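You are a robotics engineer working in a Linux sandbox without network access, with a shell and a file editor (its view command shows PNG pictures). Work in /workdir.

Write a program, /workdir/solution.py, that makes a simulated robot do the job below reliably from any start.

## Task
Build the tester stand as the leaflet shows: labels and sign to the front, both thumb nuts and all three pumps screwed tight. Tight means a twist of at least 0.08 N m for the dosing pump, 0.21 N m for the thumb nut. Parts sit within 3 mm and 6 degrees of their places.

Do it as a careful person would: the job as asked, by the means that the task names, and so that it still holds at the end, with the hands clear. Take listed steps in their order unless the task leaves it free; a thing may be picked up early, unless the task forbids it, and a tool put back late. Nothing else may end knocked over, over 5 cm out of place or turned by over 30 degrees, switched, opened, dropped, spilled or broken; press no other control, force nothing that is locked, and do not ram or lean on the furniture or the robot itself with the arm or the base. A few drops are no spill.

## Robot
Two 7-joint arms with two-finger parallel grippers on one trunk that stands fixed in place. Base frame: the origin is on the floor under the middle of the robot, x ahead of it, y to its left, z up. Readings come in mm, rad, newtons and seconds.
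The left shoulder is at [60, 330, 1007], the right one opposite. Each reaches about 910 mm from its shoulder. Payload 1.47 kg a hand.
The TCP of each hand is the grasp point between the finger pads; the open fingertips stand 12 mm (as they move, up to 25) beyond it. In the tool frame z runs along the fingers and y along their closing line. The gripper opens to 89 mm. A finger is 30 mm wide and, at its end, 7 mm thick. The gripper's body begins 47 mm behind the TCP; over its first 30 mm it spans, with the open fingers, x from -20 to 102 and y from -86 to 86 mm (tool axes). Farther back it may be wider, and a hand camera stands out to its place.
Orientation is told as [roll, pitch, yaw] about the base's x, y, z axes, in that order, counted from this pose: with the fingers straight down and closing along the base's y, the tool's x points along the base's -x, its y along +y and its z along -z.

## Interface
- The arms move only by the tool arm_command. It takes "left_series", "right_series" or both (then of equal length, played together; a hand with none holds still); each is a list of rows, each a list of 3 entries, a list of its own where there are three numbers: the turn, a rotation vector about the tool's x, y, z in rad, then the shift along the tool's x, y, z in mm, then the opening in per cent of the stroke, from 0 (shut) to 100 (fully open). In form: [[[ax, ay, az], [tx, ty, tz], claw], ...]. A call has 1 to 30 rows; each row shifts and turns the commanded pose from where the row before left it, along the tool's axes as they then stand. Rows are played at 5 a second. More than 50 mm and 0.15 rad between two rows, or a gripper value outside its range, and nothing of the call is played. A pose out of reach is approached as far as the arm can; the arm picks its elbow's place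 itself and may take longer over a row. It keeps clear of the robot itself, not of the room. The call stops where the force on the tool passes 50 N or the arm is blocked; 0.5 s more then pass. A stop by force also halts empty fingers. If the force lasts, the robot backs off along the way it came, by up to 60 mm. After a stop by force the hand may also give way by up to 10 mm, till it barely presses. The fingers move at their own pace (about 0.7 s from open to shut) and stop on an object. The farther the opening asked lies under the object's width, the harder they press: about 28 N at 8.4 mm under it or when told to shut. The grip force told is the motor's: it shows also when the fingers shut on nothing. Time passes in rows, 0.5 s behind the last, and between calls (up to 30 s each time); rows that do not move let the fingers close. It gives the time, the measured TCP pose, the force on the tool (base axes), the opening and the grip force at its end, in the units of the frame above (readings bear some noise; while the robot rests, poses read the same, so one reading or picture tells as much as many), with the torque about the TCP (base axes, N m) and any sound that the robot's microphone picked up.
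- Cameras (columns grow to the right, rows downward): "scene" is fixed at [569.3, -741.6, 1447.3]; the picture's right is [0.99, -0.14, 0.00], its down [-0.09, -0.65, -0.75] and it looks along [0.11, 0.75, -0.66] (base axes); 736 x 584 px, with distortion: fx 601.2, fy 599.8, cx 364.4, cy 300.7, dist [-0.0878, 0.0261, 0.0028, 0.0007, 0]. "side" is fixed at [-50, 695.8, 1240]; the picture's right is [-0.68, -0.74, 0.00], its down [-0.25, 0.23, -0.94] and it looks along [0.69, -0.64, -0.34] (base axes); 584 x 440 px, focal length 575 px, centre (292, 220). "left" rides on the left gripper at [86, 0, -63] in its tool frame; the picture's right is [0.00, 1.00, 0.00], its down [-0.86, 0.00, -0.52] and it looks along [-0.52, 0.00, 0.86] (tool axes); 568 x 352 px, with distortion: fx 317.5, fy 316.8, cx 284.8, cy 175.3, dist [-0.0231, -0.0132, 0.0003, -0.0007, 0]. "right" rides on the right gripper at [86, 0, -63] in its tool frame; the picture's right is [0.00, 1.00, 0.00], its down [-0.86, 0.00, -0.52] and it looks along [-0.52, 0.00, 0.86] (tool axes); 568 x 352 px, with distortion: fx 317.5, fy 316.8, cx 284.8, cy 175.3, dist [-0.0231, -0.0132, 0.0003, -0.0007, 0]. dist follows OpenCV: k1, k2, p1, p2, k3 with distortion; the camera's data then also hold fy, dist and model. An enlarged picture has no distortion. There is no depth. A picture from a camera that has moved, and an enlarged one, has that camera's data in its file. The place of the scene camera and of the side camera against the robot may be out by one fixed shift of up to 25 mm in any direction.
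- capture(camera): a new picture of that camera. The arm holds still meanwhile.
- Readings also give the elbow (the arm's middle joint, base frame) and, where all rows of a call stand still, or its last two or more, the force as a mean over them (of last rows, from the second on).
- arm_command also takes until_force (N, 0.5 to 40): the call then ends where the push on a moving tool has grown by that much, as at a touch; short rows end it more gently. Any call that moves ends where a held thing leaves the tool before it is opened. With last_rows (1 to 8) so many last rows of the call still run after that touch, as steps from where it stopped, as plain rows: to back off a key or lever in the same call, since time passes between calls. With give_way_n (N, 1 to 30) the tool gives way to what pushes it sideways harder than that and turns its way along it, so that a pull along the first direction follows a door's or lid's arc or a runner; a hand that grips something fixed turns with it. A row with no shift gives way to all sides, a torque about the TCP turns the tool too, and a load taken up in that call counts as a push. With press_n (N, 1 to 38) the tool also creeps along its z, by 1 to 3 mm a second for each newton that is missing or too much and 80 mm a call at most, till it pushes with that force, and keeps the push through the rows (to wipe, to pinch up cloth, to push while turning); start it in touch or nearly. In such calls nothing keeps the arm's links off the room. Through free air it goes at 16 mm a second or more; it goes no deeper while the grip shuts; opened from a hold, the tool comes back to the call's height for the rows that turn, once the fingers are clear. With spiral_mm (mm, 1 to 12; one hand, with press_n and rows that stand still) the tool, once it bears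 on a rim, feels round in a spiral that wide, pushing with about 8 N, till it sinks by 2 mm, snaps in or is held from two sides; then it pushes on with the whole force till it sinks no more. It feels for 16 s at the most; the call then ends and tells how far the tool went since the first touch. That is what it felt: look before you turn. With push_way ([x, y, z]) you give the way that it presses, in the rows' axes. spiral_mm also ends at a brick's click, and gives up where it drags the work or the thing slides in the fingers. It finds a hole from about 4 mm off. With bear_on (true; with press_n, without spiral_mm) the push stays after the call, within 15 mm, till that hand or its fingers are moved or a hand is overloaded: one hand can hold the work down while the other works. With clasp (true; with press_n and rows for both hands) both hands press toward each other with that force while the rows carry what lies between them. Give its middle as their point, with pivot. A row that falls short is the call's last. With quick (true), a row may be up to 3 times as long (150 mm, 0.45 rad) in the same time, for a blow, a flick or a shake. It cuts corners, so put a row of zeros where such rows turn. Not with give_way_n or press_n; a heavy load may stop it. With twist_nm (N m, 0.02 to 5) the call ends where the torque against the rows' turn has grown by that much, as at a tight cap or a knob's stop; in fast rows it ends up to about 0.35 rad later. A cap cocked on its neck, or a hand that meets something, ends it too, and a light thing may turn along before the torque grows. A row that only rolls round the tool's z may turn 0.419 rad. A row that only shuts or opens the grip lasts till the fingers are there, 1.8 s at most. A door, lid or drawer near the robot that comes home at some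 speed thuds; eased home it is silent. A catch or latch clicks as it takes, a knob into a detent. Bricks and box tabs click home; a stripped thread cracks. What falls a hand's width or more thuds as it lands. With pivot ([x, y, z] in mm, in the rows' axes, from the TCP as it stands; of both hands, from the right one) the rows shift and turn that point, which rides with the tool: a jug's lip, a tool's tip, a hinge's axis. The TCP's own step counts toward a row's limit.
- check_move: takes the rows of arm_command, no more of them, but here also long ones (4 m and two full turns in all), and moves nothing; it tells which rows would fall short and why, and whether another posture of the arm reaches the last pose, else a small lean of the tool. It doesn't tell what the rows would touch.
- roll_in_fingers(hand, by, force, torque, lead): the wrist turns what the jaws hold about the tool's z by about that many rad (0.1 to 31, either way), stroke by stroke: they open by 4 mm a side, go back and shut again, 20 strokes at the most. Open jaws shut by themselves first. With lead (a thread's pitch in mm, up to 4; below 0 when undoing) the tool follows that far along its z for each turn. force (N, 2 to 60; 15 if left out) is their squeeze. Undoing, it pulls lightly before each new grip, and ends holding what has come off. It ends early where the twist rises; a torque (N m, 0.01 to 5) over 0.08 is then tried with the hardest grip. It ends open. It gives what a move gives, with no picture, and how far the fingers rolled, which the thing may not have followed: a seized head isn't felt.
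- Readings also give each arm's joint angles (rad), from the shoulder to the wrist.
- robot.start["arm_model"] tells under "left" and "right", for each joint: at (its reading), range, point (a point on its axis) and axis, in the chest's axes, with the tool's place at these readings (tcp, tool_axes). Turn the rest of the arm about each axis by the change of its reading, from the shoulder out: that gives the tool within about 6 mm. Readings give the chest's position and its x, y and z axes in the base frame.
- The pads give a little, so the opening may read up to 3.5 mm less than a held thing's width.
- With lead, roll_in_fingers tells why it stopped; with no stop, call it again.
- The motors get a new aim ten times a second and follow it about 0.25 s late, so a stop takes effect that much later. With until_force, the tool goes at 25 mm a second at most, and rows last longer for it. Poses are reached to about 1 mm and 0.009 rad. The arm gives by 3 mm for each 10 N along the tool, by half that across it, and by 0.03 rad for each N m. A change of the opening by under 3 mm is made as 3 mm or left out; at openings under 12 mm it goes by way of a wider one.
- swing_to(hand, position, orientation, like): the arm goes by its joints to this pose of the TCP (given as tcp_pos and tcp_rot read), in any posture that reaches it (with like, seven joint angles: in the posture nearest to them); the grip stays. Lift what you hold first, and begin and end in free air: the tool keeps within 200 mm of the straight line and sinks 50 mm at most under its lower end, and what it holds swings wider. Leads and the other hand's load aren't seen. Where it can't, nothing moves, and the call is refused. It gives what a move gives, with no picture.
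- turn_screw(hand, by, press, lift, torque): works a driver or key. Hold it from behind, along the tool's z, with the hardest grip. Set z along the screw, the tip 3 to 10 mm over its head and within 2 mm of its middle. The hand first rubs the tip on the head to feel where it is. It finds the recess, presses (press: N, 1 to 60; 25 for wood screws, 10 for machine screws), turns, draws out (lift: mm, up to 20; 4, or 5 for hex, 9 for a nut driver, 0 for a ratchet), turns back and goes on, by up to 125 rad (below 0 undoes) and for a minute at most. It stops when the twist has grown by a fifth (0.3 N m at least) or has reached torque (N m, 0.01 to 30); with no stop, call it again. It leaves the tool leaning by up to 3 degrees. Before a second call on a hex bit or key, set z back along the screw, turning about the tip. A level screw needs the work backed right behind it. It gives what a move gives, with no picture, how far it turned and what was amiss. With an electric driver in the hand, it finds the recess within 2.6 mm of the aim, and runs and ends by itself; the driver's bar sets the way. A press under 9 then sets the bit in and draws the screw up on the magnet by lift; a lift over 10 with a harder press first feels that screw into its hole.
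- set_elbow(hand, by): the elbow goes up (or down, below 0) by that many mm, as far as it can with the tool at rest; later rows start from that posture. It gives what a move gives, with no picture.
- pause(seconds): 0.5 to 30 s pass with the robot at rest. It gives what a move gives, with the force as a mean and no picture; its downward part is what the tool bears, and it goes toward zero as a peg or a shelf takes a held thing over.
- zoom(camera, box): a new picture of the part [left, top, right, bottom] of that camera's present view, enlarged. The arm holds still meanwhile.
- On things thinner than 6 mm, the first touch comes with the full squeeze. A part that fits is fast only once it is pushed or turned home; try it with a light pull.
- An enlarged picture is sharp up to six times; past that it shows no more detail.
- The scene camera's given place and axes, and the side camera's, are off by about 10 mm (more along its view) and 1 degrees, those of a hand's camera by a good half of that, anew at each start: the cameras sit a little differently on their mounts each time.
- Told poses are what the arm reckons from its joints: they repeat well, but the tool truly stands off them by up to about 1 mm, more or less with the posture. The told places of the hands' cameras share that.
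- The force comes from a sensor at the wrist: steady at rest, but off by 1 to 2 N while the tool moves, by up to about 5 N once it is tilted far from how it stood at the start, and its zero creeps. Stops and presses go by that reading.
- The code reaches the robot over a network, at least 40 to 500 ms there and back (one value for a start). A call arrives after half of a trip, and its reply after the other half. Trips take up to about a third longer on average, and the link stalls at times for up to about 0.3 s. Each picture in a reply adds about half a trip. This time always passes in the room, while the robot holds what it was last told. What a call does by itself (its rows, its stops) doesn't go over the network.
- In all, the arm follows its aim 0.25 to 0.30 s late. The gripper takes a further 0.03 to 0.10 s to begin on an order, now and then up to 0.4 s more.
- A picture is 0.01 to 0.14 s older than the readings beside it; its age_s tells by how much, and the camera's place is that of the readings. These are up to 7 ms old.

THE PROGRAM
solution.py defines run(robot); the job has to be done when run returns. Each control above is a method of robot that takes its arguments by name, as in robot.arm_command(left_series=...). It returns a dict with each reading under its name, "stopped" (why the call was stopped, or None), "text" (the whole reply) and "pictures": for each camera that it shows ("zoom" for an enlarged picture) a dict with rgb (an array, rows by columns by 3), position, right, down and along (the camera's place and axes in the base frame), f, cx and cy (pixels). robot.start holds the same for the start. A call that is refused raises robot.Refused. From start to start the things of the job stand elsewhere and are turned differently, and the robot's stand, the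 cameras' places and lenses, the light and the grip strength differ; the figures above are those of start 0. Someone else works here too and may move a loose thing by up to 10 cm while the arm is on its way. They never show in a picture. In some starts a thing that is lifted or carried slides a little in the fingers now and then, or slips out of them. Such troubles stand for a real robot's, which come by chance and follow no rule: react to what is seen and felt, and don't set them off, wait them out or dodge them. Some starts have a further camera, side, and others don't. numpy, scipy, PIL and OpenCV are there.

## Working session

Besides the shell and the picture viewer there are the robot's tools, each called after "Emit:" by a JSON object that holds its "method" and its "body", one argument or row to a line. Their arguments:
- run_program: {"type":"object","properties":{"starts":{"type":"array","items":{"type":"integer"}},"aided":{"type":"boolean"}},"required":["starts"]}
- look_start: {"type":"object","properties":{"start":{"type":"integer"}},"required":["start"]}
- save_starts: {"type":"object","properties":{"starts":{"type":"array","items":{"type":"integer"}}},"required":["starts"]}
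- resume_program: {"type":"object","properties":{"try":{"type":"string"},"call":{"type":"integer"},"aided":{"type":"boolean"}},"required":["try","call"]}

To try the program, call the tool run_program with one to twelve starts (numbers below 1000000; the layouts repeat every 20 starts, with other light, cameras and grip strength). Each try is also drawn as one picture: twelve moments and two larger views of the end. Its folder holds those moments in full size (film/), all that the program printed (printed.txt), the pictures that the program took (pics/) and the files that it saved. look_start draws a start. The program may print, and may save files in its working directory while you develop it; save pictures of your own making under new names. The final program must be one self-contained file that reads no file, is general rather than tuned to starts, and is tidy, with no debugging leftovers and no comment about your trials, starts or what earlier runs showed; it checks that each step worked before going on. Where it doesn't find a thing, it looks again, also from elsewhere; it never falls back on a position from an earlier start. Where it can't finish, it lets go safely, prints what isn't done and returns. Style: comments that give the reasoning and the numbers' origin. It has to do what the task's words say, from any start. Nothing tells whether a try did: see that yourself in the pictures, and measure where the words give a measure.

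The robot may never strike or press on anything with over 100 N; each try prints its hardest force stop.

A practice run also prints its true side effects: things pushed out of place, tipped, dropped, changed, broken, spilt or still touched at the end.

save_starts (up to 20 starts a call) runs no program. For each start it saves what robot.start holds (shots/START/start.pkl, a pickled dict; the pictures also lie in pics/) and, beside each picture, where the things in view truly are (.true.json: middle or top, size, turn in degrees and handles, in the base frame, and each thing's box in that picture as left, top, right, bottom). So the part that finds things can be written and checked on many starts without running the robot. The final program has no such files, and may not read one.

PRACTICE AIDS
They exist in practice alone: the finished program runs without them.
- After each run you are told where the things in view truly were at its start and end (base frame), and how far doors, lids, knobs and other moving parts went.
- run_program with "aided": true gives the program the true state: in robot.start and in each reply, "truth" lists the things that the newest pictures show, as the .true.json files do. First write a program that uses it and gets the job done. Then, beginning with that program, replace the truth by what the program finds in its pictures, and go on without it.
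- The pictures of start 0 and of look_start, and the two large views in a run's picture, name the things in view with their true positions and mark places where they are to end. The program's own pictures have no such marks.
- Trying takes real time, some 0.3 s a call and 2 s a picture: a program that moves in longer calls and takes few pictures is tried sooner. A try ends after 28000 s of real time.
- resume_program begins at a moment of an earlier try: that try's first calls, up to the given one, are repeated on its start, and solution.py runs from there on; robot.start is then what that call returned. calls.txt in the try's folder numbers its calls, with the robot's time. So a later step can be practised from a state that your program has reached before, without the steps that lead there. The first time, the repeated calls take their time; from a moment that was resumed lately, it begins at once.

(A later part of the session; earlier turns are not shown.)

```bash
cd /workdir && ls && wc -l src/*.py && cat src/a_geom.py src/b_vision.py
```

```text
dev
pics
runs
shots
solution.py
src
start0
   92 src/a_geom.py
  383 src/b_vision.py
  207 src/c_parts.py
  197 src/d_arm.py
  180 src/e_find.py
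  234 src/f_scene.py
  401 src/g_job.py
 1694 total
import functools
import math
from itertools import islice
from typing import NamedTuple

import cv2
import numpy as np
from scipy.spatial.transform import Rotation

EX, EY, EZ = np.eye(3)
DOWN = np.diag([-1.0, 1.0, -1.0])      # tool axes at roll = pitch = yaw = 0


def vec(*a):
    return np.array(a, float)


def unit(v):
    return v / (np.linalg.norm(v, axis=-1, keepdims=True) + 1e-12)


def turn(rotvec):
    return Rotation.from_rotvec(rotvec).as_matrix()


def turn_of(R):
    return Rotation.from_matrix(R).as_rotvec()


def rz(deg):
    return turn(EZ * math.radians(deg))


def rx(deg):
    return turn(EX * math.radians(deg))


def ry(deg):
    return turn(EY * math.radians(deg))


def wrap(deg, period=360.0):
    return (deg + period / 2) % period - period / 2


class Pose:
    """A rigid frame: place p (mm) and axes R (columns)."""

    def __init__(self, p=(0, 0, 0), R=None):
        self.p = np.array(p, float)
        self.R = np.eye(3) if R is None else np.array(R, float)

    def __matmul__(self, other):
        return Pose(self.R @ other.p + self.p, self.R @ other.R)

    def __call__(self, points):
        return np.asarray(points, float) @ self.R.T + self.p

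    def __repr__(self):
        return "(%.1f, %.1f, %.1f; yaw %.1f, tilt %.1f)" % (*self.p, self.yaw, self.tilt)

    @property
    def inv(self):
        return Pose(-self.R.T @ self.p, self.R.T)

    @property
    def yaw(self):
        return math.degrees(math.atan2(-self.R[0, 1], self.R[1, 1]))

    @property
    def tilt(self):
        return math.degrees(math.acos(min(1.0, abs(self.R[2, 2]))))

    def shifted(self, d):
        return Pose(self.p + d, self.R)

    def up(self, h):
        return self.shifted(EZ * h)

    def nudged(self, d):
        """Shifted by d[:3] and turned about its own origin by d[3:], both in the parent's axes."""
        return Pose(self.p + d[:3], turn(d[3:]) @ self.R)


def angle_between(a, b):
    """The turn from one pose to another, in degrees."""
    return math.degrees(np.linalg.norm(turn_of(a.R.T @ b.R)))


def hand_axes(yaw, lean=0.0):
    """Tool axes for a yaw and a lean about the closing line; a positive lean lowers the camera's side."""
    return rz(yaw) @ ry(-lean) @ DOWN


# --------------------------------------------------------------------------------------------
# Pictures and solids
# --------------------------------------------------------------------------------------------

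class Shot:
    """One picture of a hand camera, with the tool's pose and the opening when it was taken."""

    def __init__(self, picture, hand):
        self.hand, self.tool, self.width = hand, hand.pose, hand.width
        self.rgb = picture["rgb"].astype(np.float32)
        self.size = vec(self.rgb.shape[1], self.rgb.shape[0])
        self.focal = vec(picture["f"], picture.get("fy", picture["f"]))
        self.centre = vec(picture["cx"], picture["cy"])
        self.dist = np.array(picture.get("dist", np.zeros(5)), float)

    @property
    def camera(self):
        return self.tool @ self.hand.mount

    def pixels(self, points):
        """Pixels of points given in the camera's frame."""
        k1, k2, p1, p2, k3 = self.dist
        depth = np.maximum(points[..., 2], 1.0)
        x, y = points[..., 0] / depth, points[..., 1] / depth
        r2 = np.minimum(x * x + y * y, 1.5)      # the lens polynomial folds over far outside the picture
        k = 1 + r2 * (k1 + r2 * (k2 + r2 * k3))
        bent = [x * k + 2 * p1 * x * y + p2 * (r2 + 2 * x * x), y * k + p1 * (r2 + 2 * y * y) + 2 * p2 * x * y]
        return np.stack(bent, -1) * self.focal + self.centre

    def project(self, points):
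        return self.pixels(self.camera.inv(points))

    def within(self, uv, margin=2):
        return ((uv >= margin) & (uv <= self.size - 1 - margin)).all(-1)

    def rays(self, uv):
        """Unit directions (base frame) through pixels."""
        uv = np.asarray(uv, float)
        ray = np.concatenate([(uv - self.centre) / self.focal, np.ones(uv.shape[:-1] + (1,))], -1)
        for _ in range(3):
            ray[..., :2] += (uv - self.pixels(ray)) / self.focal
        return unit(ray @ self.camera.R.T)

    def on_level(self, uv, z):
        """Where the rays through pixels meet the height z."""
        ray, eye = self.rays(uv), self.camera.p
        return eye + ray * ((z - eye[2]) / np.minimum(ray[..., 2:], -1e-3))


def sample(image, uv):
    """Bilinear values of an image at an array of pixels of any shape."""
    flat = uv.reshape(-1, 2).astype(np.float32)
    padded = np.zeros((-(-max(len(flat), 1) // 1000) * 1000, 2), np.float32)
    padded[:len(flat)] = flat
    out = cv2.remap(image, padded.reshape(-1, 1000, 2), None, cv2.INTER_LINEAR, borderMode=cv2.BORDER_REPLICATE)
    return out.reshape((-1,) + image.shape[2:])[:len(flat)].reshape(uv.shape[:-1] + image.shape[2:])


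class Box:
    """A block along its model's axes. `own` is 1 where it has the model's colour, 0 for a label."""

    def __init__(self, xs, ys, zs, rounding=0.0, own=1, drawn=True):
        self.lo, self.hi = np.sort(np.array([xs, ys, zs], float), axis=1).T
        self.rounding, self.own, self.drawn = rounding, own, drawn

    def hit(self, eye, rays):
        """Distance along each ray (inf for a miss), and the upward part of the face that it meets."""
        rays = np.where(np.abs(rays) < 1e-9, 1e-9, rays)
        a, b = (self.lo - eye) / rays, (self.hi - eye) / rays
        near = np.minimum(a, b)
        t = near.max(1)
        met = (t < np.maximum(a, b).min(1)) & (t > 0)
        return np.where(met, t, np.inf), (near.argmax(1) == 2) * -np.sign(rays[:, 2])

    def distance(self, points):
        d = np.maximum(self.lo - points, points - self.hi)
        return np.linalg.norm(np.maximum(d, 0), axis=-1) + np.minimum(d.max(-1), 0)

    def edges(self, eye, step):
        """Points on the sharp edges, their tangents, and where the rounded edges appear from the eye."""
        out, r = [], self.rounding
        for along in range(3):
            i, j = (along + 1) % 3, (along + 2) % 3
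            length = self.hi[along] - self.lo[along] - 2 * r - 2
            if length < 1:
                continue
            n = max(1, round(length / step))
            for si in (-1, 1):
                for sj in (-1, 1):
                    p = np.zeros((n, 3))
                    p[:, along] = self.lo[along] + r + 1 + (np.arange(n) + 0.5) / n * length
                    p[:, i], p[:, j] = (self.hi if si > 0 else self.lo)[i], (self.hi if sj > 0 else self.lo)[j]
                    faces = int(si * (eye[i] - p[0, i]) > 0) + int(sj * (eye[j] - p[0, j]) > 0)
                    if faces == 0:
                        continue
                    tangent, corner = np.eye(3)[along], si * np.eye(3)[i] + sj * np.eye(3)[j]
                    way = unit(corner if faces == 2 else np.cross(tangent, eye - p[0]))
                    out.append((p, np.tile(tangent, (n, 1)), p + r * (way * np.sign(way @ corner) - corner)))
        return out


class Rod:
    """A cylinder along its model's z. A hole or a mouth is a very flat one with own = 0."""

    def __init__(self, x, y, radius, zs, rounding=0.0, own=1, drawn=True):
        self.mid, self.radius, self.zs = vec(x, y, 0), radius, zs
        self.lo, self.hi = vec(x - radius, y - radius, zs[0]), vec(x + radius, y + radius, zs[1])
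        self.rounding, self.own, self.drawn = rounding, own, drawn

    def hit(self, eye, rays):
        o, flat = (eye - self.mid)[:2], rays[:, :2]
        a, b = (flat * flat).sum(1) + 1e-12, flat @ o
        square = b * b - a * (o @ o - self.radius ** 2)
        root = np.sqrt(np.maximum(square, 0))
        rise = np.where(np.abs(rays[:, 2]) < 1e-9, 1e-9, rays[:, 2])
        za, zb = (self.zs[0] - eye[2]) / rise, (self.zs[1] - eye[2]) / rise
        side, cap = (-b - root) / a, np.minimum(za, zb)
        t = np.maximum(side, cap)
        met = (square > 0) & (t < np.minimum((root - b) / a, np.maximum(za, zb))) & (t > 0)
        return np.where(met, t, np.inf), (cap > side) * -np.sign(rise)

    def distance(self, points):
        d = np.stack([np.linalg.norm((points - self.mid)[..., :2], axis=-1) - self.radius,
                      np.maximum(self.zs[0] - points[..., 2], points[..., 2] - self.zs[1])], -1)
        return np.linalg.norm(np.maximum(d, 0), axis=-1) + np.minimum(d.max(-1), 0)

    def edges(self, eye, step):
        out, r = [], self.rounding
        angles = np.linspace(0, 2 * np.pi, max(20, int(2 * np.pi * self.radius / step)), endpoint=False)
        radial = np.stack([np.cos(angles), np.sin(angles), 0 * angles], 1)
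        tangent = np.cross(EZ, radial)
        height = self.zs[1] - self.zs[0]
        for z, sign in ((self.zs[1], 1), (self.zs[0], -1))[:2 if height > 1 else 1]:
            p = self.mid + radial * self.radius + EZ * z
            corner = radial + sign * EZ
            both = (((eye - p) * radial).sum(1) > 0) & (sign * (eye[2] - z) > 0)
            way = unit(np.where(both[:, None], corner, np.cross(tangent, eye - p)))
            out.append((p, tangent, p + r * (way * np.sign((way * corner).sum(1))[:, None] - corner)))
        o = (eye - self.mid)[:2]
        if np.linalg.norm(o) > self.radius + 1 and height > 2 * r + 3:
            n = max(2, round(height / step))
            zs = self.zs[0] + r + 1 + (np.arange(n) + 0.5) / n * (height - 2 * r - 2)
            for sign in (-1, 1):
                a = math.atan2(o[1], o[0]) + sign * math.acos(self.radius / np.linalg.norm(o))
                p = self.mid + self.radius * vec(math.cos(a), math.sin(a), 0) + zs[:, None] * EZ
                out.append((p, np.tile(EZ, (n, 1)), p))
        return out


class Thing:
    """A model (solids, and a tone that is high on its colour) at a pose.

    The pose is in the robot's frame, or in that of its `holder`: a hand, or the stand's base. With
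    `creases` the edges between its own faces count too: light comes from above, so tops are brighter.
    """

    shiny = False

    def __init__(self, name, solids, tone=None, pose=None, step=3.0, creases=False, holder=None):
        self.name, self.solids, self.tone, self.pose = name, solids, tone, pose
        self.step, self.creases, self.holder = step, creases, holder
        self.lo = np.min([s.lo for s in solids], 0)
        self.hi = np.max([s.hi for s in solids], 0)
        self.middle = (self.lo + self.hi) / 2
        self.corners = self.middle + (self.hi - self.lo) / 2 * grid(*[(1, 1)] * 3)

    def place(self, shot=None):
        """The pose in the robot's frame, now or when the shot was taken."""
        if self.holder is None:
            return self.pose
        return (shot.tool if shot is not None and shot.hand is self.holder else self.holder.pose) @ self.pose

    def shade(self, rgb):
        """What is higher inside the thing than outside at its edges: its tone, or the glare that bleaches metal."""
        return self.tone(rgb) + self.shiny * np.clip((rgb[..., :2].min(-1) - 215) / 35, 0, 1)

    def hit(self, eye, rays):
        """Distance, upward part and `own` of what rays in the model's frame meet first."""
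        t, up, own = np.full(len(rays), np.inf), np.zeros(len(rays)), np.zeros(len(rays))
        for solid in self.solids:
            ts, ups = solid.hit(eye, rays)
            nearer = ts < t
            t[nearer], up[nearer], own[nearer] = ts[nearer], ups[nearer], solid.own
        return t, up, own

    def distance(self, points):
        local = self.place().inv(points)
        return np.min([s.distance(local) for s in self.solids], 0)


def hidden(shot, points, others):
    """Which points (base frame) lie behind one of the other things in this shot."""
    out = np.zeros(len(points), bool)
    for other in others:
        back = other.place(shot).inv
        eye = back(shot.camera.p)
        way = back(points) - eye
        near = np.isfinite(Box(*zip(other.lo, other.hi)).hit(eye, unit(way))[0]) | \
            ((eye > other.lo) & (eye < other.hi)).all()
        if near.any():
            out[near] |= other.hit(eye, unit(way[near]))[0] < np.linalg.norm(way[near], axis=1) - 1.0
    return out


# --------------------------------------------------------------------------------------------
# Fitting models to the edges in pictures
# --------------------------------------------------------------------------------------------

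def brightness(rgb):
    return rgb.mean(-1)


class Outline:
    """The edges that a thing should show in a shot: model points, and image normals to the duller side."""

    def __init__(self, shot, thing, others, creases=True):
        self.shot, self.thing = shot, thing
        place = thing.place(shot)
        eye = place.inv(shot.camera.p)
        pieces = [e for s in thing.solids if s.drawn for e in s.edges(eye, thing.step)]
        sharp, tangent, points = (np.concatenate(a) for a in zip(*pieces))
        reach = np.linalg.norm(sharp - eye, axis=1)
        across = unit(np.cross(tangent, sharp - eye))
        # Two rays, a hair to either side of each edge, tell whether it shows and which side is which.
        (ta, upa, owna), (tb, upb, ownb) = (thing.hit(eye, unit(sharp + s * 0.15 * across - eye)) for s in (1, -1))
        shows = np.abs(np.minimum(ta, tb) - reach) < 2.0
        side = owna - ownb
        self.crease = side == 0
        if creases and thing.creases:
            higher = np.where(np.isfinite(ta + tb) & (upa > 0), np.clip(np.minimum(tb, 1e6) - np.minimum(ta, 1e6), -9, 9), 0)
            side = np.where(self.crease, np.where(upa != upb, np.sign(upa - upb), np.fix(higher / 4)), side)
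        across = across * -np.sign(side)[:, None]
        uv = shot.project(place(points))
        along = shot.project(place(points + 0.5 * tangent)) - uv
        normal = unit(along[:, ::-1] * vec(1, -1))
        normal *= np.sign(((shot.project(place(points + across)) - uv) * normal).sum(1))[:, None]
        keep = shows & (side != 0) & shot.within(uv, 4) & (shot.camera.inv(place(points))[:, 2] > 25)
        for s in (-1.5, 1.5):
            if keep.any():
                keep[keep] = ~hidden(shot, place(points[keep] + s * across[keep] + unit(eye - points[keep]) * 2), others)
        self.points, self.normal, self.crease = points[keep], normal[keep], self.crease[keep]
        self.scale = shot.focal[0] / reach[keep]        # px to a mm

    def pixels(self):
        return self.shot.project(self.thing.place(self.shot)(self.points))

    def slopes(self, uv, reach):
        """Offsets (px) along each normal, and how steeply the colour changes there in the expected way."""
        offsets = np.arange(-reach - 2.5, reach + 2.6, 0.5)
        lines = uv[:, None] + offsets[:, None] * self.normal[:, None]
        sideways = (self.normal[:, ::-1] * vec(1, -1))[:, None]
        colour = sum(sample(self.shot.rgb, lines + s * sideways) for s in (-1.2, 0, 1.2)) / 3
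        tone = np.where(self.crease[:, None], brightness(colour), self.thing.shade(colour))

        def slope(a):
            return (a[:, :-4] + a[:, 1:-3] - a[:, 3:-1] - a[:, 4:]) / 3

        return offsets[2:-2], np.linalg.norm(slope(colour), axis=-1) * (slope(tone) > 0)

    def match(self, reach):
        """Find each edge in the picture within `reach` px; strong and near ones are preferred."""
        uv = self.pixels()
        offsets, slope = self.slopes(uv, reach)
        left, mid, right = slope[:, :-2], slope[:, 1:-1], slope[:, 2:]
        peak = (mid >= left) & (mid > right) & (mid > 3.0)        # 3 grey levels a pixel is above the grain
        score = peak * np.minimum(mid, 40) * np.exp(-0.7 * (offsets[1:-1] / reach) ** 2)
        rows, best = np.arange(len(uv)), score.argmax(1)
        a, b, c = left[rows, best], mid[rows, best], right[rows, best]
        shift = offsets[1:-1][best] + 0.25 * (a - c) / np.minimum(a - 2 * b + c, -1e-6)
        self.weight = (score[rows, best] > 0) * np.minimum(b / 12, 1.0)
        self.found = uv + self.normal * np.where(self.weight > 0, shift, 0)[:, None]

    def misfit(self):
        return ((self.pixels() - self.found) * self.normal).sum(1)


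def jaws(hand, width):
    return Thing("fingers", finger_solids(width), dark, Pose(), 2.0, holder=hand)


def fingers(shot):
    """The jaws as they stood in a shot."""
    return jaws(shot.hand, shot.width)


class Free:
    """A pose that a fit may change: obj.attr, with a standard deviation (mm, degrees) for each freedom."""

    def __init__(self, obj, attr, spread):
        self.obj, self.attr, self.first = obj, attr, getattr(obj, attr)
        self.spread = np.r_[spread[:3], np.radians(spread[3:])]
        self.axes = np.flatnonzero(self.spread)
        self.values = np.zeros(len(self.axes))

    def set(self, values):
        self.values, d = values, np.zeros(6)
        d[self.axes] = values * self.spread[self.axes]
        setattr(self.obj, self.attr, self.first.nudged(d))


def solve(outlines, frees, cuts):
    """Gauss-Newton steps that move the free poses onto matched edges; misfits over `cut` px are ignored."""
    def misfits():
        return np.concatenate([o.misfit() for o in outlines])

    trust = np.concatenate([o.weight for o in outlines])
    for cut in cuts:
        error, columns = misfits(), []
        for free in frees:
            values = free.values
            for probe in np.eye(len(values)) * 0.01:
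                free.set(values + probe)
                columns.append((misfits() - error) / 0.01)
            free.set(values)
        jacobian, x = np.array(columns).T, np.concatenate([f.values for f in frees])
        # Neighbouring edge points err alike, so each counts as if it were good to 1.5 px only.
        weight = trust * np.clip(1 - (error / cut) ** 2, 0, 1) ** 2 / 1.5 ** 2
        x = x - np.linalg.solve(jacobian.T @ (jacobian * weight[:, None]) + np.eye(len(x)),
                                jacobian.T @ (weight * error) + x)
        for free, values in zip(frees, np.split(x, np.cumsum([len(f.axes) for f in frees]))):
            free.set(values)


def outlines_of(pairs, others, creases=True):
    out = []
    for shot, thing in pairs:
        around = [o for o in others if o is not thing] + ([] if thing.name == "fingers" else [fingers(shot)])
        around += [jaws(h, h.width) for h in {o.holder for o in others} - {None, shot.hand} if not isinstance(h, Thing)]
        out.append(Outline(shot, thing, around, creases))
    return [o for o in out if len(o.points)]


def fit(pairs, frees, others, reaches):
    """Match and solve in turn for pairs of (shot, thing), with search widths (px) from coarse to fine."""
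    outlines = []
    for reach in reaches:
        outlines = outlines_of(pairs, others, creases=reach <= 3)
        if not outlines:
            break
        for outline in outlines:
            outline.match(reach)
        solve(outlines, frees, [1.6 * reach, 0.8 * reach])
    return outlines


def grid(*spans):
    """All combinations of (half width, step) ranges, as rows."""
    axes = [np.arange(-round(half / step), round(half / step) + 1) * step for half, step in spans]
    return np.stack(np.meshgrid(*axes, indexing="ij"), -1).reshape(-1, len(spans))


def search(shots, thing, poses, shifts, others, blur=1.3):
    """Put the thing at the best of all poses x shifts, judged by the edges that it would have there.

    The pictures are blurred by about half a step of the shifts, so that no edge falls between two.
    """
    best, best_pose = -1.0, poses[0]
    slopes = {}
    for shot in shots:
        smooth = cv2.GaussianBlur(shot.rgb, (0, 0), blur)
        layers = np.dstack([smooth, thing.shade(smooth)]).astype(np.float32) * blur
        slopes[shot] = np.gradient(layers, axis=1), np.gradient(layers, axis=0)
    for pose in poses:
        thing.pose, total, count = pose, np.zeros(len(shifts)), 10
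        for o in outlines_of([(s, thing) for s in shots], others, creases=False):
            pick = slice(None, None, len(o.points) // 150 + 1)
            place, normal = thing.place(o.shot), o.normal[pick]
            uv = o.shot.project(place(o.points[pick]) + (shifts @ (place.R @ pose.R.T).T)[:, None])
            slope = sum(sample(slopes[o.shot][k], uv) * normal[:, k, None] for k in (0, 1))
            strength = np.minimum(np.linalg.norm(slope[..., :3], axis=-1) / 16, 1) * (slope[..., 3] < 0)
            total, count = total + (strength * o.shot.within(uv)).sum(1), count + len(normal)
        if total.max() / count > best:
            best, best_pose = total.max() / count, pose.shifted(shifts[total.argmax()])
    thing.pose = best_pose
    return best


def agreement(outlines):
    """The share of the expected edge points that were found where the model has them, to 1.3 px or 0.5 mm."""
    good = [(o.weight > 0) & (np.abs(o.misfit()) < np.maximum(1.3, 0.5 * o.scale)) for o in outlines]
    return float(np.concatenate(good).mean()) if sum(map(len, good)) >= 15 else 0.0
```

```bash
cd /workdir && cat src/c_parts.py src/d_arm.py
```

```text
# --------------------------------------------------------------------------------------------
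# The parts. Sizes (mm) are measured on the kit. A model has its origin in the middle of the
# face that it stands on; in the finished stand all models have x to the back and z up.
# --------------------------------------------------------------------------------------------

# Tones are logarithms, so that a change of light or a colour cast shifts the bench's tone and a
# part's by the same amount. The 10 grey levels that are added keep the grain of dark areas small.

def ratio(rgb, over, under):
    return np.log((rgb[..., over] + 10) / (rgb[..., under] + 10))


def dark(rgb):
    return -np.log(rgb.mean(-1) + 10)


def white(rgb):
    return np.log(rgb[..., 2] + 10)


def bluish(rgb):
    return ratio(rgb, 2, 1)


def green(rgb):
    return ratio(rgb, 1, 0)


def orange(rgb):
    return ratio(rgb, 0, 1)


def yellow(rgb):
    return ratio(rgb, 1, 2) - 2 * np.maximum(np.abs(ratio(rgb, 0, 1) - 0.2) - 0.25, 0)


def tip_reach(width):
    """How far the fingertips stand beyond the TCP. They swing on links of 55 mm: 12 open, 24 shut."""
    return 12 + math.sqrt(55 ** 2 - (35.5 - (88.8 - width) / 2) ** 2) - math.sqrt(55 ** 2 - 35.5 ** 2)


def finger_solids(width):
    """Pads, fingers, their backs and the knuckles, in the tool's frame."""
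    tip, solids = tip_reach(width), []
    for s in (1, -1):
        y = width / 2 + 0.17
        solids += [Box((-15.6, 13), (s * y, s * (y + 2)), (tip - 36, tip - 1.3)),
                   Box((-15, 15), (s * (y + 2), s * (y + 6.9)), (tip - 38, tip - 2.5)),
                   Box((-10, 10), (s * (y + 3), s * (y + 12)), (tip - 60, tip - 7), drawn=False),
                   Box((-17, 17), (s * (y + 2), s * (y + 20)), (tip - 75, tip - 36), drawn=False)]
    return solids


def walls(x, y, half_x, half_y, top, thickness=3.5):
    """The four walls round a pocket of the base."""
    xs, ys, zs = (x - half_x, x + half_x), (y - half_y, y + half_y), (12, top)
    long = (ys[0] - thickness, ys[1] + thickness)
    return [Box((xs[0] - thickness, xs[0]), long, zs, 0.6), Box((xs[1], xs[1] + thickness), long, zs, 0.6),
            Box(xs, (ys[0] - thickness, ys[0]), zs, 0.6), Box(xs, (ys[1], ys[1] + thickness), zs, 0.6)]


RECESS, ROW, SLOT = -41.2, 10.0, 57.1       # x of the base's recess, its row of pockets and posts, its slot
POCKETS = {"yellow": 72.0, "green": 0.0, "orange": -72.0}     # their y, in the leaflet's order of colours
STUDS = (-126.0, 126.0)
FLOOR, SHOULDER, STUD_TOP = 14.0, 96.0, 123.0       # heights of the pockets' floors, the plate's seat, the studs
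NECK_TOP = 104.0        # a bottle's height


class Part(Thing):
    """A part of the kit, with what it takes to find and to handle it."""

    contrast = (0.0, 9.0)   # how far (from, to) its colour lies above the bench's in its tone
    period = 360            # degrees after which its outline repeats
    fixture = 0.0           # height above the bench at which it is laid out
    width = 0.0             # what the opening reads while it is held
    depth = 0.0             # how far it sinks into its seat, or into the fixture that it comes in
    play = 0.5              # degrees that it may lean while it sits there
    foot = (0, 0, 0)        # the point that enters the seat first
    sway = 2.5              # degrees that it may turn in the fingers; one picture can't tell for a small round part
    misses = 0              # how often it has missed its seat
    lost = False            # it is not where its pose says

    @property
    def opening(self):
        """6 mm to either side: well over the cameras' error, and narrow enough between two bottles."""
        return self.width + 12

    def grip(self, tips, yaw, lean=0.0):
        """The tool's pose in the part's frame, from the point between the fingertips."""
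        return Pose(tips, hand_axes(yaw, lean)) @ Pose((0, 0, -tip_reach(self.width)))


class Thread(NamedTuple):
    """How a part is screwed on."""

    start: float        # mm above its seat at which the thread takes
    pitch: float
    tips: float         # mm above its seat at which the fingertips take it for each stroke
    symmetry: int       # degrees after which the fingers fit it again
    lift: float         # mm that the open hand has to rise to turn back
    pace: float         # degrees to a row
    snug: float         # N m that end a stroke: above the reading's wavering of 0.1
    enough: float       # N m that it has to hold: what the task asks, and 0.03 for the reading's error
    tight: float        # N m that it is brought to if the fingers don't slip first


class Base(Part):
    contrast, period = (0.3, 9.0), 180

    def __init__(self):
        solids = [Box((-68, 68), (-145, 145), (3.3, 13.4), 1.0)]
        solids += walls(RECESS, 0, 18.7, 95.6, 20) + walls(SLOT, 0, 2.33, 80.2, 29.8)
        for y in POCKETS.values():
            solids += walls(ROW, y, 22.46, 22.46, 36)
        for y in STUDS:
            solids += [Rod(ROW, y, 7.8, (12, SHOULDER), drawn=False), Rod(ROW, y, 4, (SHOULDER, STUD_TOP), drawn=False)]
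        super().__init__("base", solids, white, creases=True)


class Tray(Part):
    contrast, period, width, depth = (0.5, 9.0), 180, 2.7, 6.0

    def __init__(self):
        super().__init__("drip tray", [Box((-18, 18), (-95, 95), (0, 18), 2.0)], dark)

    def shade(self, rgb):
        """Its own shadow is darker than its rim (about 65 grey levels), but keeps the bench's warm hue."""
        return dark(np.maximum(rgb, 75)) + 4 * ratio(rgb, 2, 0)

    def grips(self):
        """By a long wall, with the tips just above the recess's rim: there is no room beside the tray.

        The grip is off the middle toward the camera, which then sees the tray's near end.
        """
        return [self.grip((x, y * side, 8 + 15 * math.sin(math.radians(-lean))), -90 * side, lean)
                for lean in (0, -15) for y in (32, 65) for x in (-17, 17) for side in (1, -1)]


class Bottle(Part):
    contrast, period, width, depth = (0.55, 9.0), 90, 42.4, 22.0

    def __init__(self, colour, tone):
        self.label = Box((-21.45, -21.4), (-16.9, 16.9), (25.6, 70.9), own=0, drawn=False)
        solids = [Box((-21.4, 21.4), (-21.4, 21.4), (0, 81.3), 2.8), Rod(0, 0, 10.45, (80, NECK_TOP)),
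                  Rod(0, 0, 7.5, (NECK_TOP, NECK_TOP + 0.05), own=0, drawn=False), self.label]
        super().__init__(colour + " bottle", solids, tone)

    def grips(self):
        return [self.grip((0, 0, 58), yaw, lean) for lean in (-16, -28, 0) for yaw in (180, 90, 270, 0)]


class Plate(Part):
    contrast, period, fixture, width, depth, shiny = (0.13, 0.65), 180, 16.0, 48.1, STUD_TOP - SHOULDER, True

    def __init__(self):
        holes = [Rod(0, y, 12.7, (5, 5.05), own=0) for y in POCKETS.values()]
        holes += [Rod(0, y, 4.8, (5, 5.05), own=0) for y in STUDS]
        super().__init__("locking plate", [Box((-23.8, 23.8), (-139.9, 139.9), (0, 5), 0.3)] + holes, bluish)

    def grips(self):
        """With the tips below the plate where it lies on its rest, else level with its lower face."""
        return [self.grip((0, 0, -5.4), yaw, -20) for yaw in (90, -90)] + \
            [self.grip((0, y, 1.2), yaw) for y in (50, -50) for yaw in (90, -90)]


class Nut(Part):
    contrast, period, width, depth, sway, shiny = (0.45, 9.0), 0, 26.5, STUD_TOP - SHOULDER - 5, 0.0, True
    thread = Thread(start=7.5, pitch=1.25, tips=6.5, symmetry=45, lift=0.0, pace=20.0, snug=0.2, enough=0.24, tight=0.3)

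    def __init__(self, name):
        solids = [Rod(0, 0, 13.76, (5.2, 17)), Rod(0, 0, 9, (0, 5.2)), Rod(0, 0, 3.75, (17, 17.05), own=0)]
        super().__init__(name, solids, yellow, step=2.0)

    def grips(self):
        return [self.grip((0, 0, 4.6), yaw) for yaw in (180, 150, 210, 120, 240, 90, 270, 60, 300, 30, 330)]


class Pump(Part):
    """Its origin is under the collar; the nozzle points along -x."""

    contrast, fixture, width, depth, sway, foot = (0.5, 9.0), 92.0, 31.0, 83.0, 0.0, (0, 0, -78)
    thread = Thread(start=6.0, pitch=3.0, tips=5.0, symmetry=180, lift=50.0, pace=11.0, snug=0.11, enough=0.11, tight=0.15)

    def __init__(self, name):
        solids = [Rod(0, 0, 15.5, (0, 16), 1.0), Rod(0, 0, 4.8, (15, 27.7)), Rod(0, 0, 11.7, (26.7, 38), 1.5),
                  Box((-28.4, 0), (-3.8, 3.8), (31, 37), 1.0),
                  Rod(0, 0, 5.5, (-18, 0), own=0, drawn=False), Rod(0, 0, 2, (-78, 0), own=0, drawn=False)]
        super().__init__(name, solids, dark, step=2.0)

    def grips(self):
        """By the collar, the nozzle between the fingers, the tips' lower corner 2.5 mm above the rack."""
        return [self.grip((0, 0, 2.5 + 15 * math.sin(math.radians(-lean))), yaw, lean)
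                for lean in (-6, -12, -18, -24) for yaw in (180, 0)]


class Sign(Part):
    contrast, period, fixture, width, depth, play = (0.5, 9.0), 180, 6.0, 4.2, 22.0, 1.4
    foot = (0, -80, 0)      # the corner under the grip

    def __init__(self):
        super().__init__("sign", [Box((-2, 2), (-80, 80), (0, 190), 0.5)], bluish)

    def grips(self):
        """By the top edge. The hand leans along the edge, or the slot would be out of the arm's reach."""
        return [self.grip((0, -63, 166), 90, -50)]


# --------------------------------------------------------------------------------------------
# One arm
# --------------------------------------------------------------------------------------------

STROKE = 88.8           # full opening, as it reads
WRIST = 247.0           # from the TCP back to the sixth joint's axis (arm model)
WRIST_OFFSET = 76.0     # from that axis sideways to the seventh joint's (arm model)
REACH = 646.0           # upper arm plus forearm are 648.7 in the arm model; the elbow must not go straight
NEAREST = 180.0         # nor may it fold up fully
ROLL_LIMIT = 168.0      # the last joint ends at 175 degrees


class Trouble(Exception):
    """A step did not go as it should. The message says what was seen or felt."""


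class Hand:
    """An arm with its gripper and camera. Moves are given as poses and sent as rows from the measured pose."""

    def __init__(self, robot, name):
        self.robot, self.name, self.side = robot, name, 1 if name == "left" else -1
        self.shoulder = vec(*robot.start["chest position"]) + vec(60, 330 * self.side, 0)
        self.offset = np.zeros(3)       # added to the told place, so that both arms agree on where things are
        self.read(robot.start)
        self.opening, self.load = STROKE, None
        picture = robot.start["pictures"][name]
        axes = np.array([picture["right"], picture["down"], picture["along"]], float).T
        self.mount = self.pose.inv @ Pose(picture["position"], Rotation.from_matrix(axes).as_matrix())

    def read(self, reply):
        angles = Rotation.from_euler("xyz", reply[self.name + "_tcp_rot"])
        self.pose = Pose(self.offset + reply[self.name + "_tcp_pos"], angles.as_matrix() @ DOWN)
        self.force, self.moment = vec(*reply[self.name + "_wrist_force"]), vec(*reply[self.name + "_moment"])
        self.width, self.joints = reply[self.name + "_width"], reply[self.name + "_joint angles"]
        self.elbow = self.offset + reply[self.name + "_elbow"]

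    def rebase(self, shift, shots):
        """Shift all that this arm has told and will tell about its place."""
        self.offset, self.shoulder, self.pose = self.offset + shift, self.shoulder + shift, self.pose.shifted(shift)
        for shot in shots:
            shot.tool = shot.tool.shifted(shift * (shot.hand is self))

    def look(self):
        return Shot(self.robot.capture(camera=self.name)["pictures"][self.name], self)

    # Reach. The shoulder's three joints meet in a point, so all depends on the way from there to the wrist.

    def to_wrist(self, pose):
        """That way, in the tool's axes."""
        return pose.R.T @ (pose.p - self.shoulder) - WRIST * EZ

    def stretch(self, pose):
        """How far apart the shoulder and the forearm's end have to be."""
        x, y, z = self.to_wrist(pose)
        return math.hypot(z, math.hypot(x, y) - WRIST_OFFSET)

    def roll(self, pose):
        """The last joint's angle in degrees: 0 with the camera on the side away from the shoulder."""
        x, y, _ = self.to_wrist(pose)
        roll = math.degrees(math.atan2(y, x))
        if pose is self.pose:       # near the joint's ends only its reading tells which end it is
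            roll += 360 * round((self.side * math.degrees(self.joints[6]) - roll) / 360)
        return roll

    def reaches(self, pose):
        return NEAREST <= self.stretch(pose) <= REACH + 0.5 and abs(self.roll(pose)) <= ROLL_LIMIT

    def foot(self):
        """The point that has to keep to its path, in the tool's frame: the load's foot, or the fingertips."""
        return self.load.pose(self.load.foot) if self.load else EZ * tip_reach(self.width)

    def eased(self, pose, about=None):
        """The pose, tipped toward the shoulder by as little as it takes to come within reach (30 degrees at most).

        It tips about a point in the tool's frame, the foot if none is given.
        """
        if self.stretch(pose) <= REACH:
            return pose
        about, axis = pose(self.foot() if about is None else about), unit(np.cross(pose(-WRIST * EZ) - self.shoulder, EZ))
        low, high, best = 0.0, math.radians(30), pose
        for _ in range(9):
            tip = turn(axis * (low + high) / 2)
            tipped = Pose(about + tip @ (pose.p - about), tip @ pose.R)
            if self.stretch(tipped) <= REACH:
                high, best = (low + high) / 2, tipped
            else:
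                low = (low + high) / 2
        return best

    def manages(self, pose, play, about):
        """Whether the arm comes to a pose with the tool tipped by no more than `play` degrees."""
        eased = self.eased(pose, about)
        return self.reaches(eased) and angle_between(pose, eased) <= play

    # Moves

    def line(self, start, goal, step, angle):
        """Eased poses along a straight line. They turn about the vertical the way that the last joint allows."""
        _, _, qz, qw = Rotation.from_matrix(goal.R @ start.R.T).as_quat()
        twist = 2 * math.degrees(math.atan2(qz, qw))
        twist += 360 * round((self.roll(goal) - self.roll(start) - twist) / 360)
        rest = turn_of(start.R.T @ rz(-twist) @ goal.R)
        n = max(np.linalg.norm(goal.p - start.p) / step, math.hypot(twist, math.degrees(np.linalg.norm(rest))) / angle)
        shares = np.linspace(0, 1, max(1, math.ceil(n)) + 1)[1:]
        return [self.eased(Pose(start.p + (goal.p - start.p) * t, rz(twist * t) @ start.R @ turn(rest * t)))
                for t in shares]

    def play(self, poses, **options):
        """Send poses as rows, 30 to a call. Gives the reason if the arm stopped."""
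        claw, rows = 100 * min(max(self.opening / STROKE, 0), 1), []
        for a, b in zip([self.pose] + poses, poses):
            spin, shift = turn_of(a.R.T @ b.R), a.R.T @ (b.p - a.p)
            limit = 0.41 if np.abs(spin[:2]).max() < 1e-6 else 0.148        # of a row, as is the 50 mm
            n = max(1, math.ceil(max(np.linalg.norm(spin) / limit, np.linalg.norm(shift) / 49)))
            rows += [[(spin / n).tolist(), (turn(-spin * k / n) @ shift / n).tolist(), claw] for k in range(n)]
        for first in range(0, len(rows), 30):
            reply = self.robot.arm_command(**{self.name + "_series": rows[first:first + 30]}, **options)
            self.read(reply)
            if reply["stopped"] or "out of reach" in reply["text"]:
                return reply["stopped"] or "fell short of its pose"
        return None

    def go(self, *goals, step=40.0, angle=7.5, **options):
        """Go through poses. A row that stands still at each lets the arm, which lags by 0.3 s, get there."""
        poses = []
        for a, b in zip((self.pose,) + goals, goals):
            poses += self.line(a, b, step, angle)
            poses += poses[-1:]
        return self.play(poses, **options)

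    def move(self, *goals, **pace):
        """Go where nothing should be in the way."""
        stopped = self.go(*goals, **pace)
        if stopped:
            raise Trouble("the %s hand stopped: %s" % (self.name, stopped))

    def settle(self, goal, tolerance=0.6):
        """Go to a pose. Friction in the joints leaves about 0.5 mm by chance, so a miss is tried again.

        A miss of over 2.5 mm means that something is in the way, and trying again would press on it.
        """
        goal, point = self.eased(goal), self.foot()
        self.move(goal, step=15.0)
        for _ in range(3):
            if not tolerance < np.linalg.norm(goal(point) - self.pose(point)) < 2.5:
                break
            self.move(goal)

    def feel(self, goal, force=4.0):
        """Go to a pose gently; True if something is in the way.

        The force reading wavers in motion and ends some moves in free air, so a touch counts only if a
        second, slower try from 2 mm back ends at the same place.
        """
        way, last, step = unit(goal.p - self.pose.p), None, 4.0
        for _ in range(8):
            stopped = self.go(goal, step=step, until_force=force)
            if not stopped:
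                return False
            if "as was asked" not in stopped:
                raise Trouble("the %s hand stopped: %s" % (self.name, stopped))
            if last is not None and (self.pose.p - last) @ way < 1.0:
                break
            last, step = self.pose.p, 2.0
            self.move(self.pose.shifted(-2 * way))
        return True

    def press(self, force, **options):
        """Push straight down."""
        self.play([self.pose] * 3, press_n=force, push_way=(self.pose.R.T @ -EZ).tolist(), **options)

    def twist(self, degrees, pace, **options):
        """Turn the tool clockwise about its own axis, `pace` degrees to a row."""
        n = max(1, math.ceil(abs(degrees) / pace))
        return self.play([self.pose @ Pose(R=rz(degrees * k / n)) for k in list(range(1, n + 1)) + [n]], **options)

    def set_opening(self, opening):
        self.opening = opening
        self.play([self.pose])

    def swing(self, goal):
        """Go to a pose by the joints, into the posture with the elbow up in which `roll` and `stretch` hold."""
        x, y, _ = goal.p - self.shoulder
        like = [-self.side * math.atan2(y, x), 0.2, 0.0, 1.6, 0.0, 1.3, self.side * math.radians(self.roll(goal))]
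        angles = Rotation.from_matrix(goal.R @ DOWN).as_euler("xyz")
        try:
            self.read(self.robot.swing_to(hand=self.name, position=(goal.p - self.offset).tolist(),
                                          orientation=angles.tolist(), like=like))
        except self.robot.Refused as refusal:
            raise Trouble("the %s arm can't swing there: %s" % (self.name, refusal))

    def viewpoint(self, target, yaw, slope, distance):
        """The tool pose from which the camera looks at a point, `slope` degrees off straight down."""
        axes = hand_axes(yaw, slope - 31)       # the camera is tipped 31 degrees toward the fingers
        return Pose(target - axes @ (self.mount.p + distance * self.mount.R[:, 2]), axes)
```

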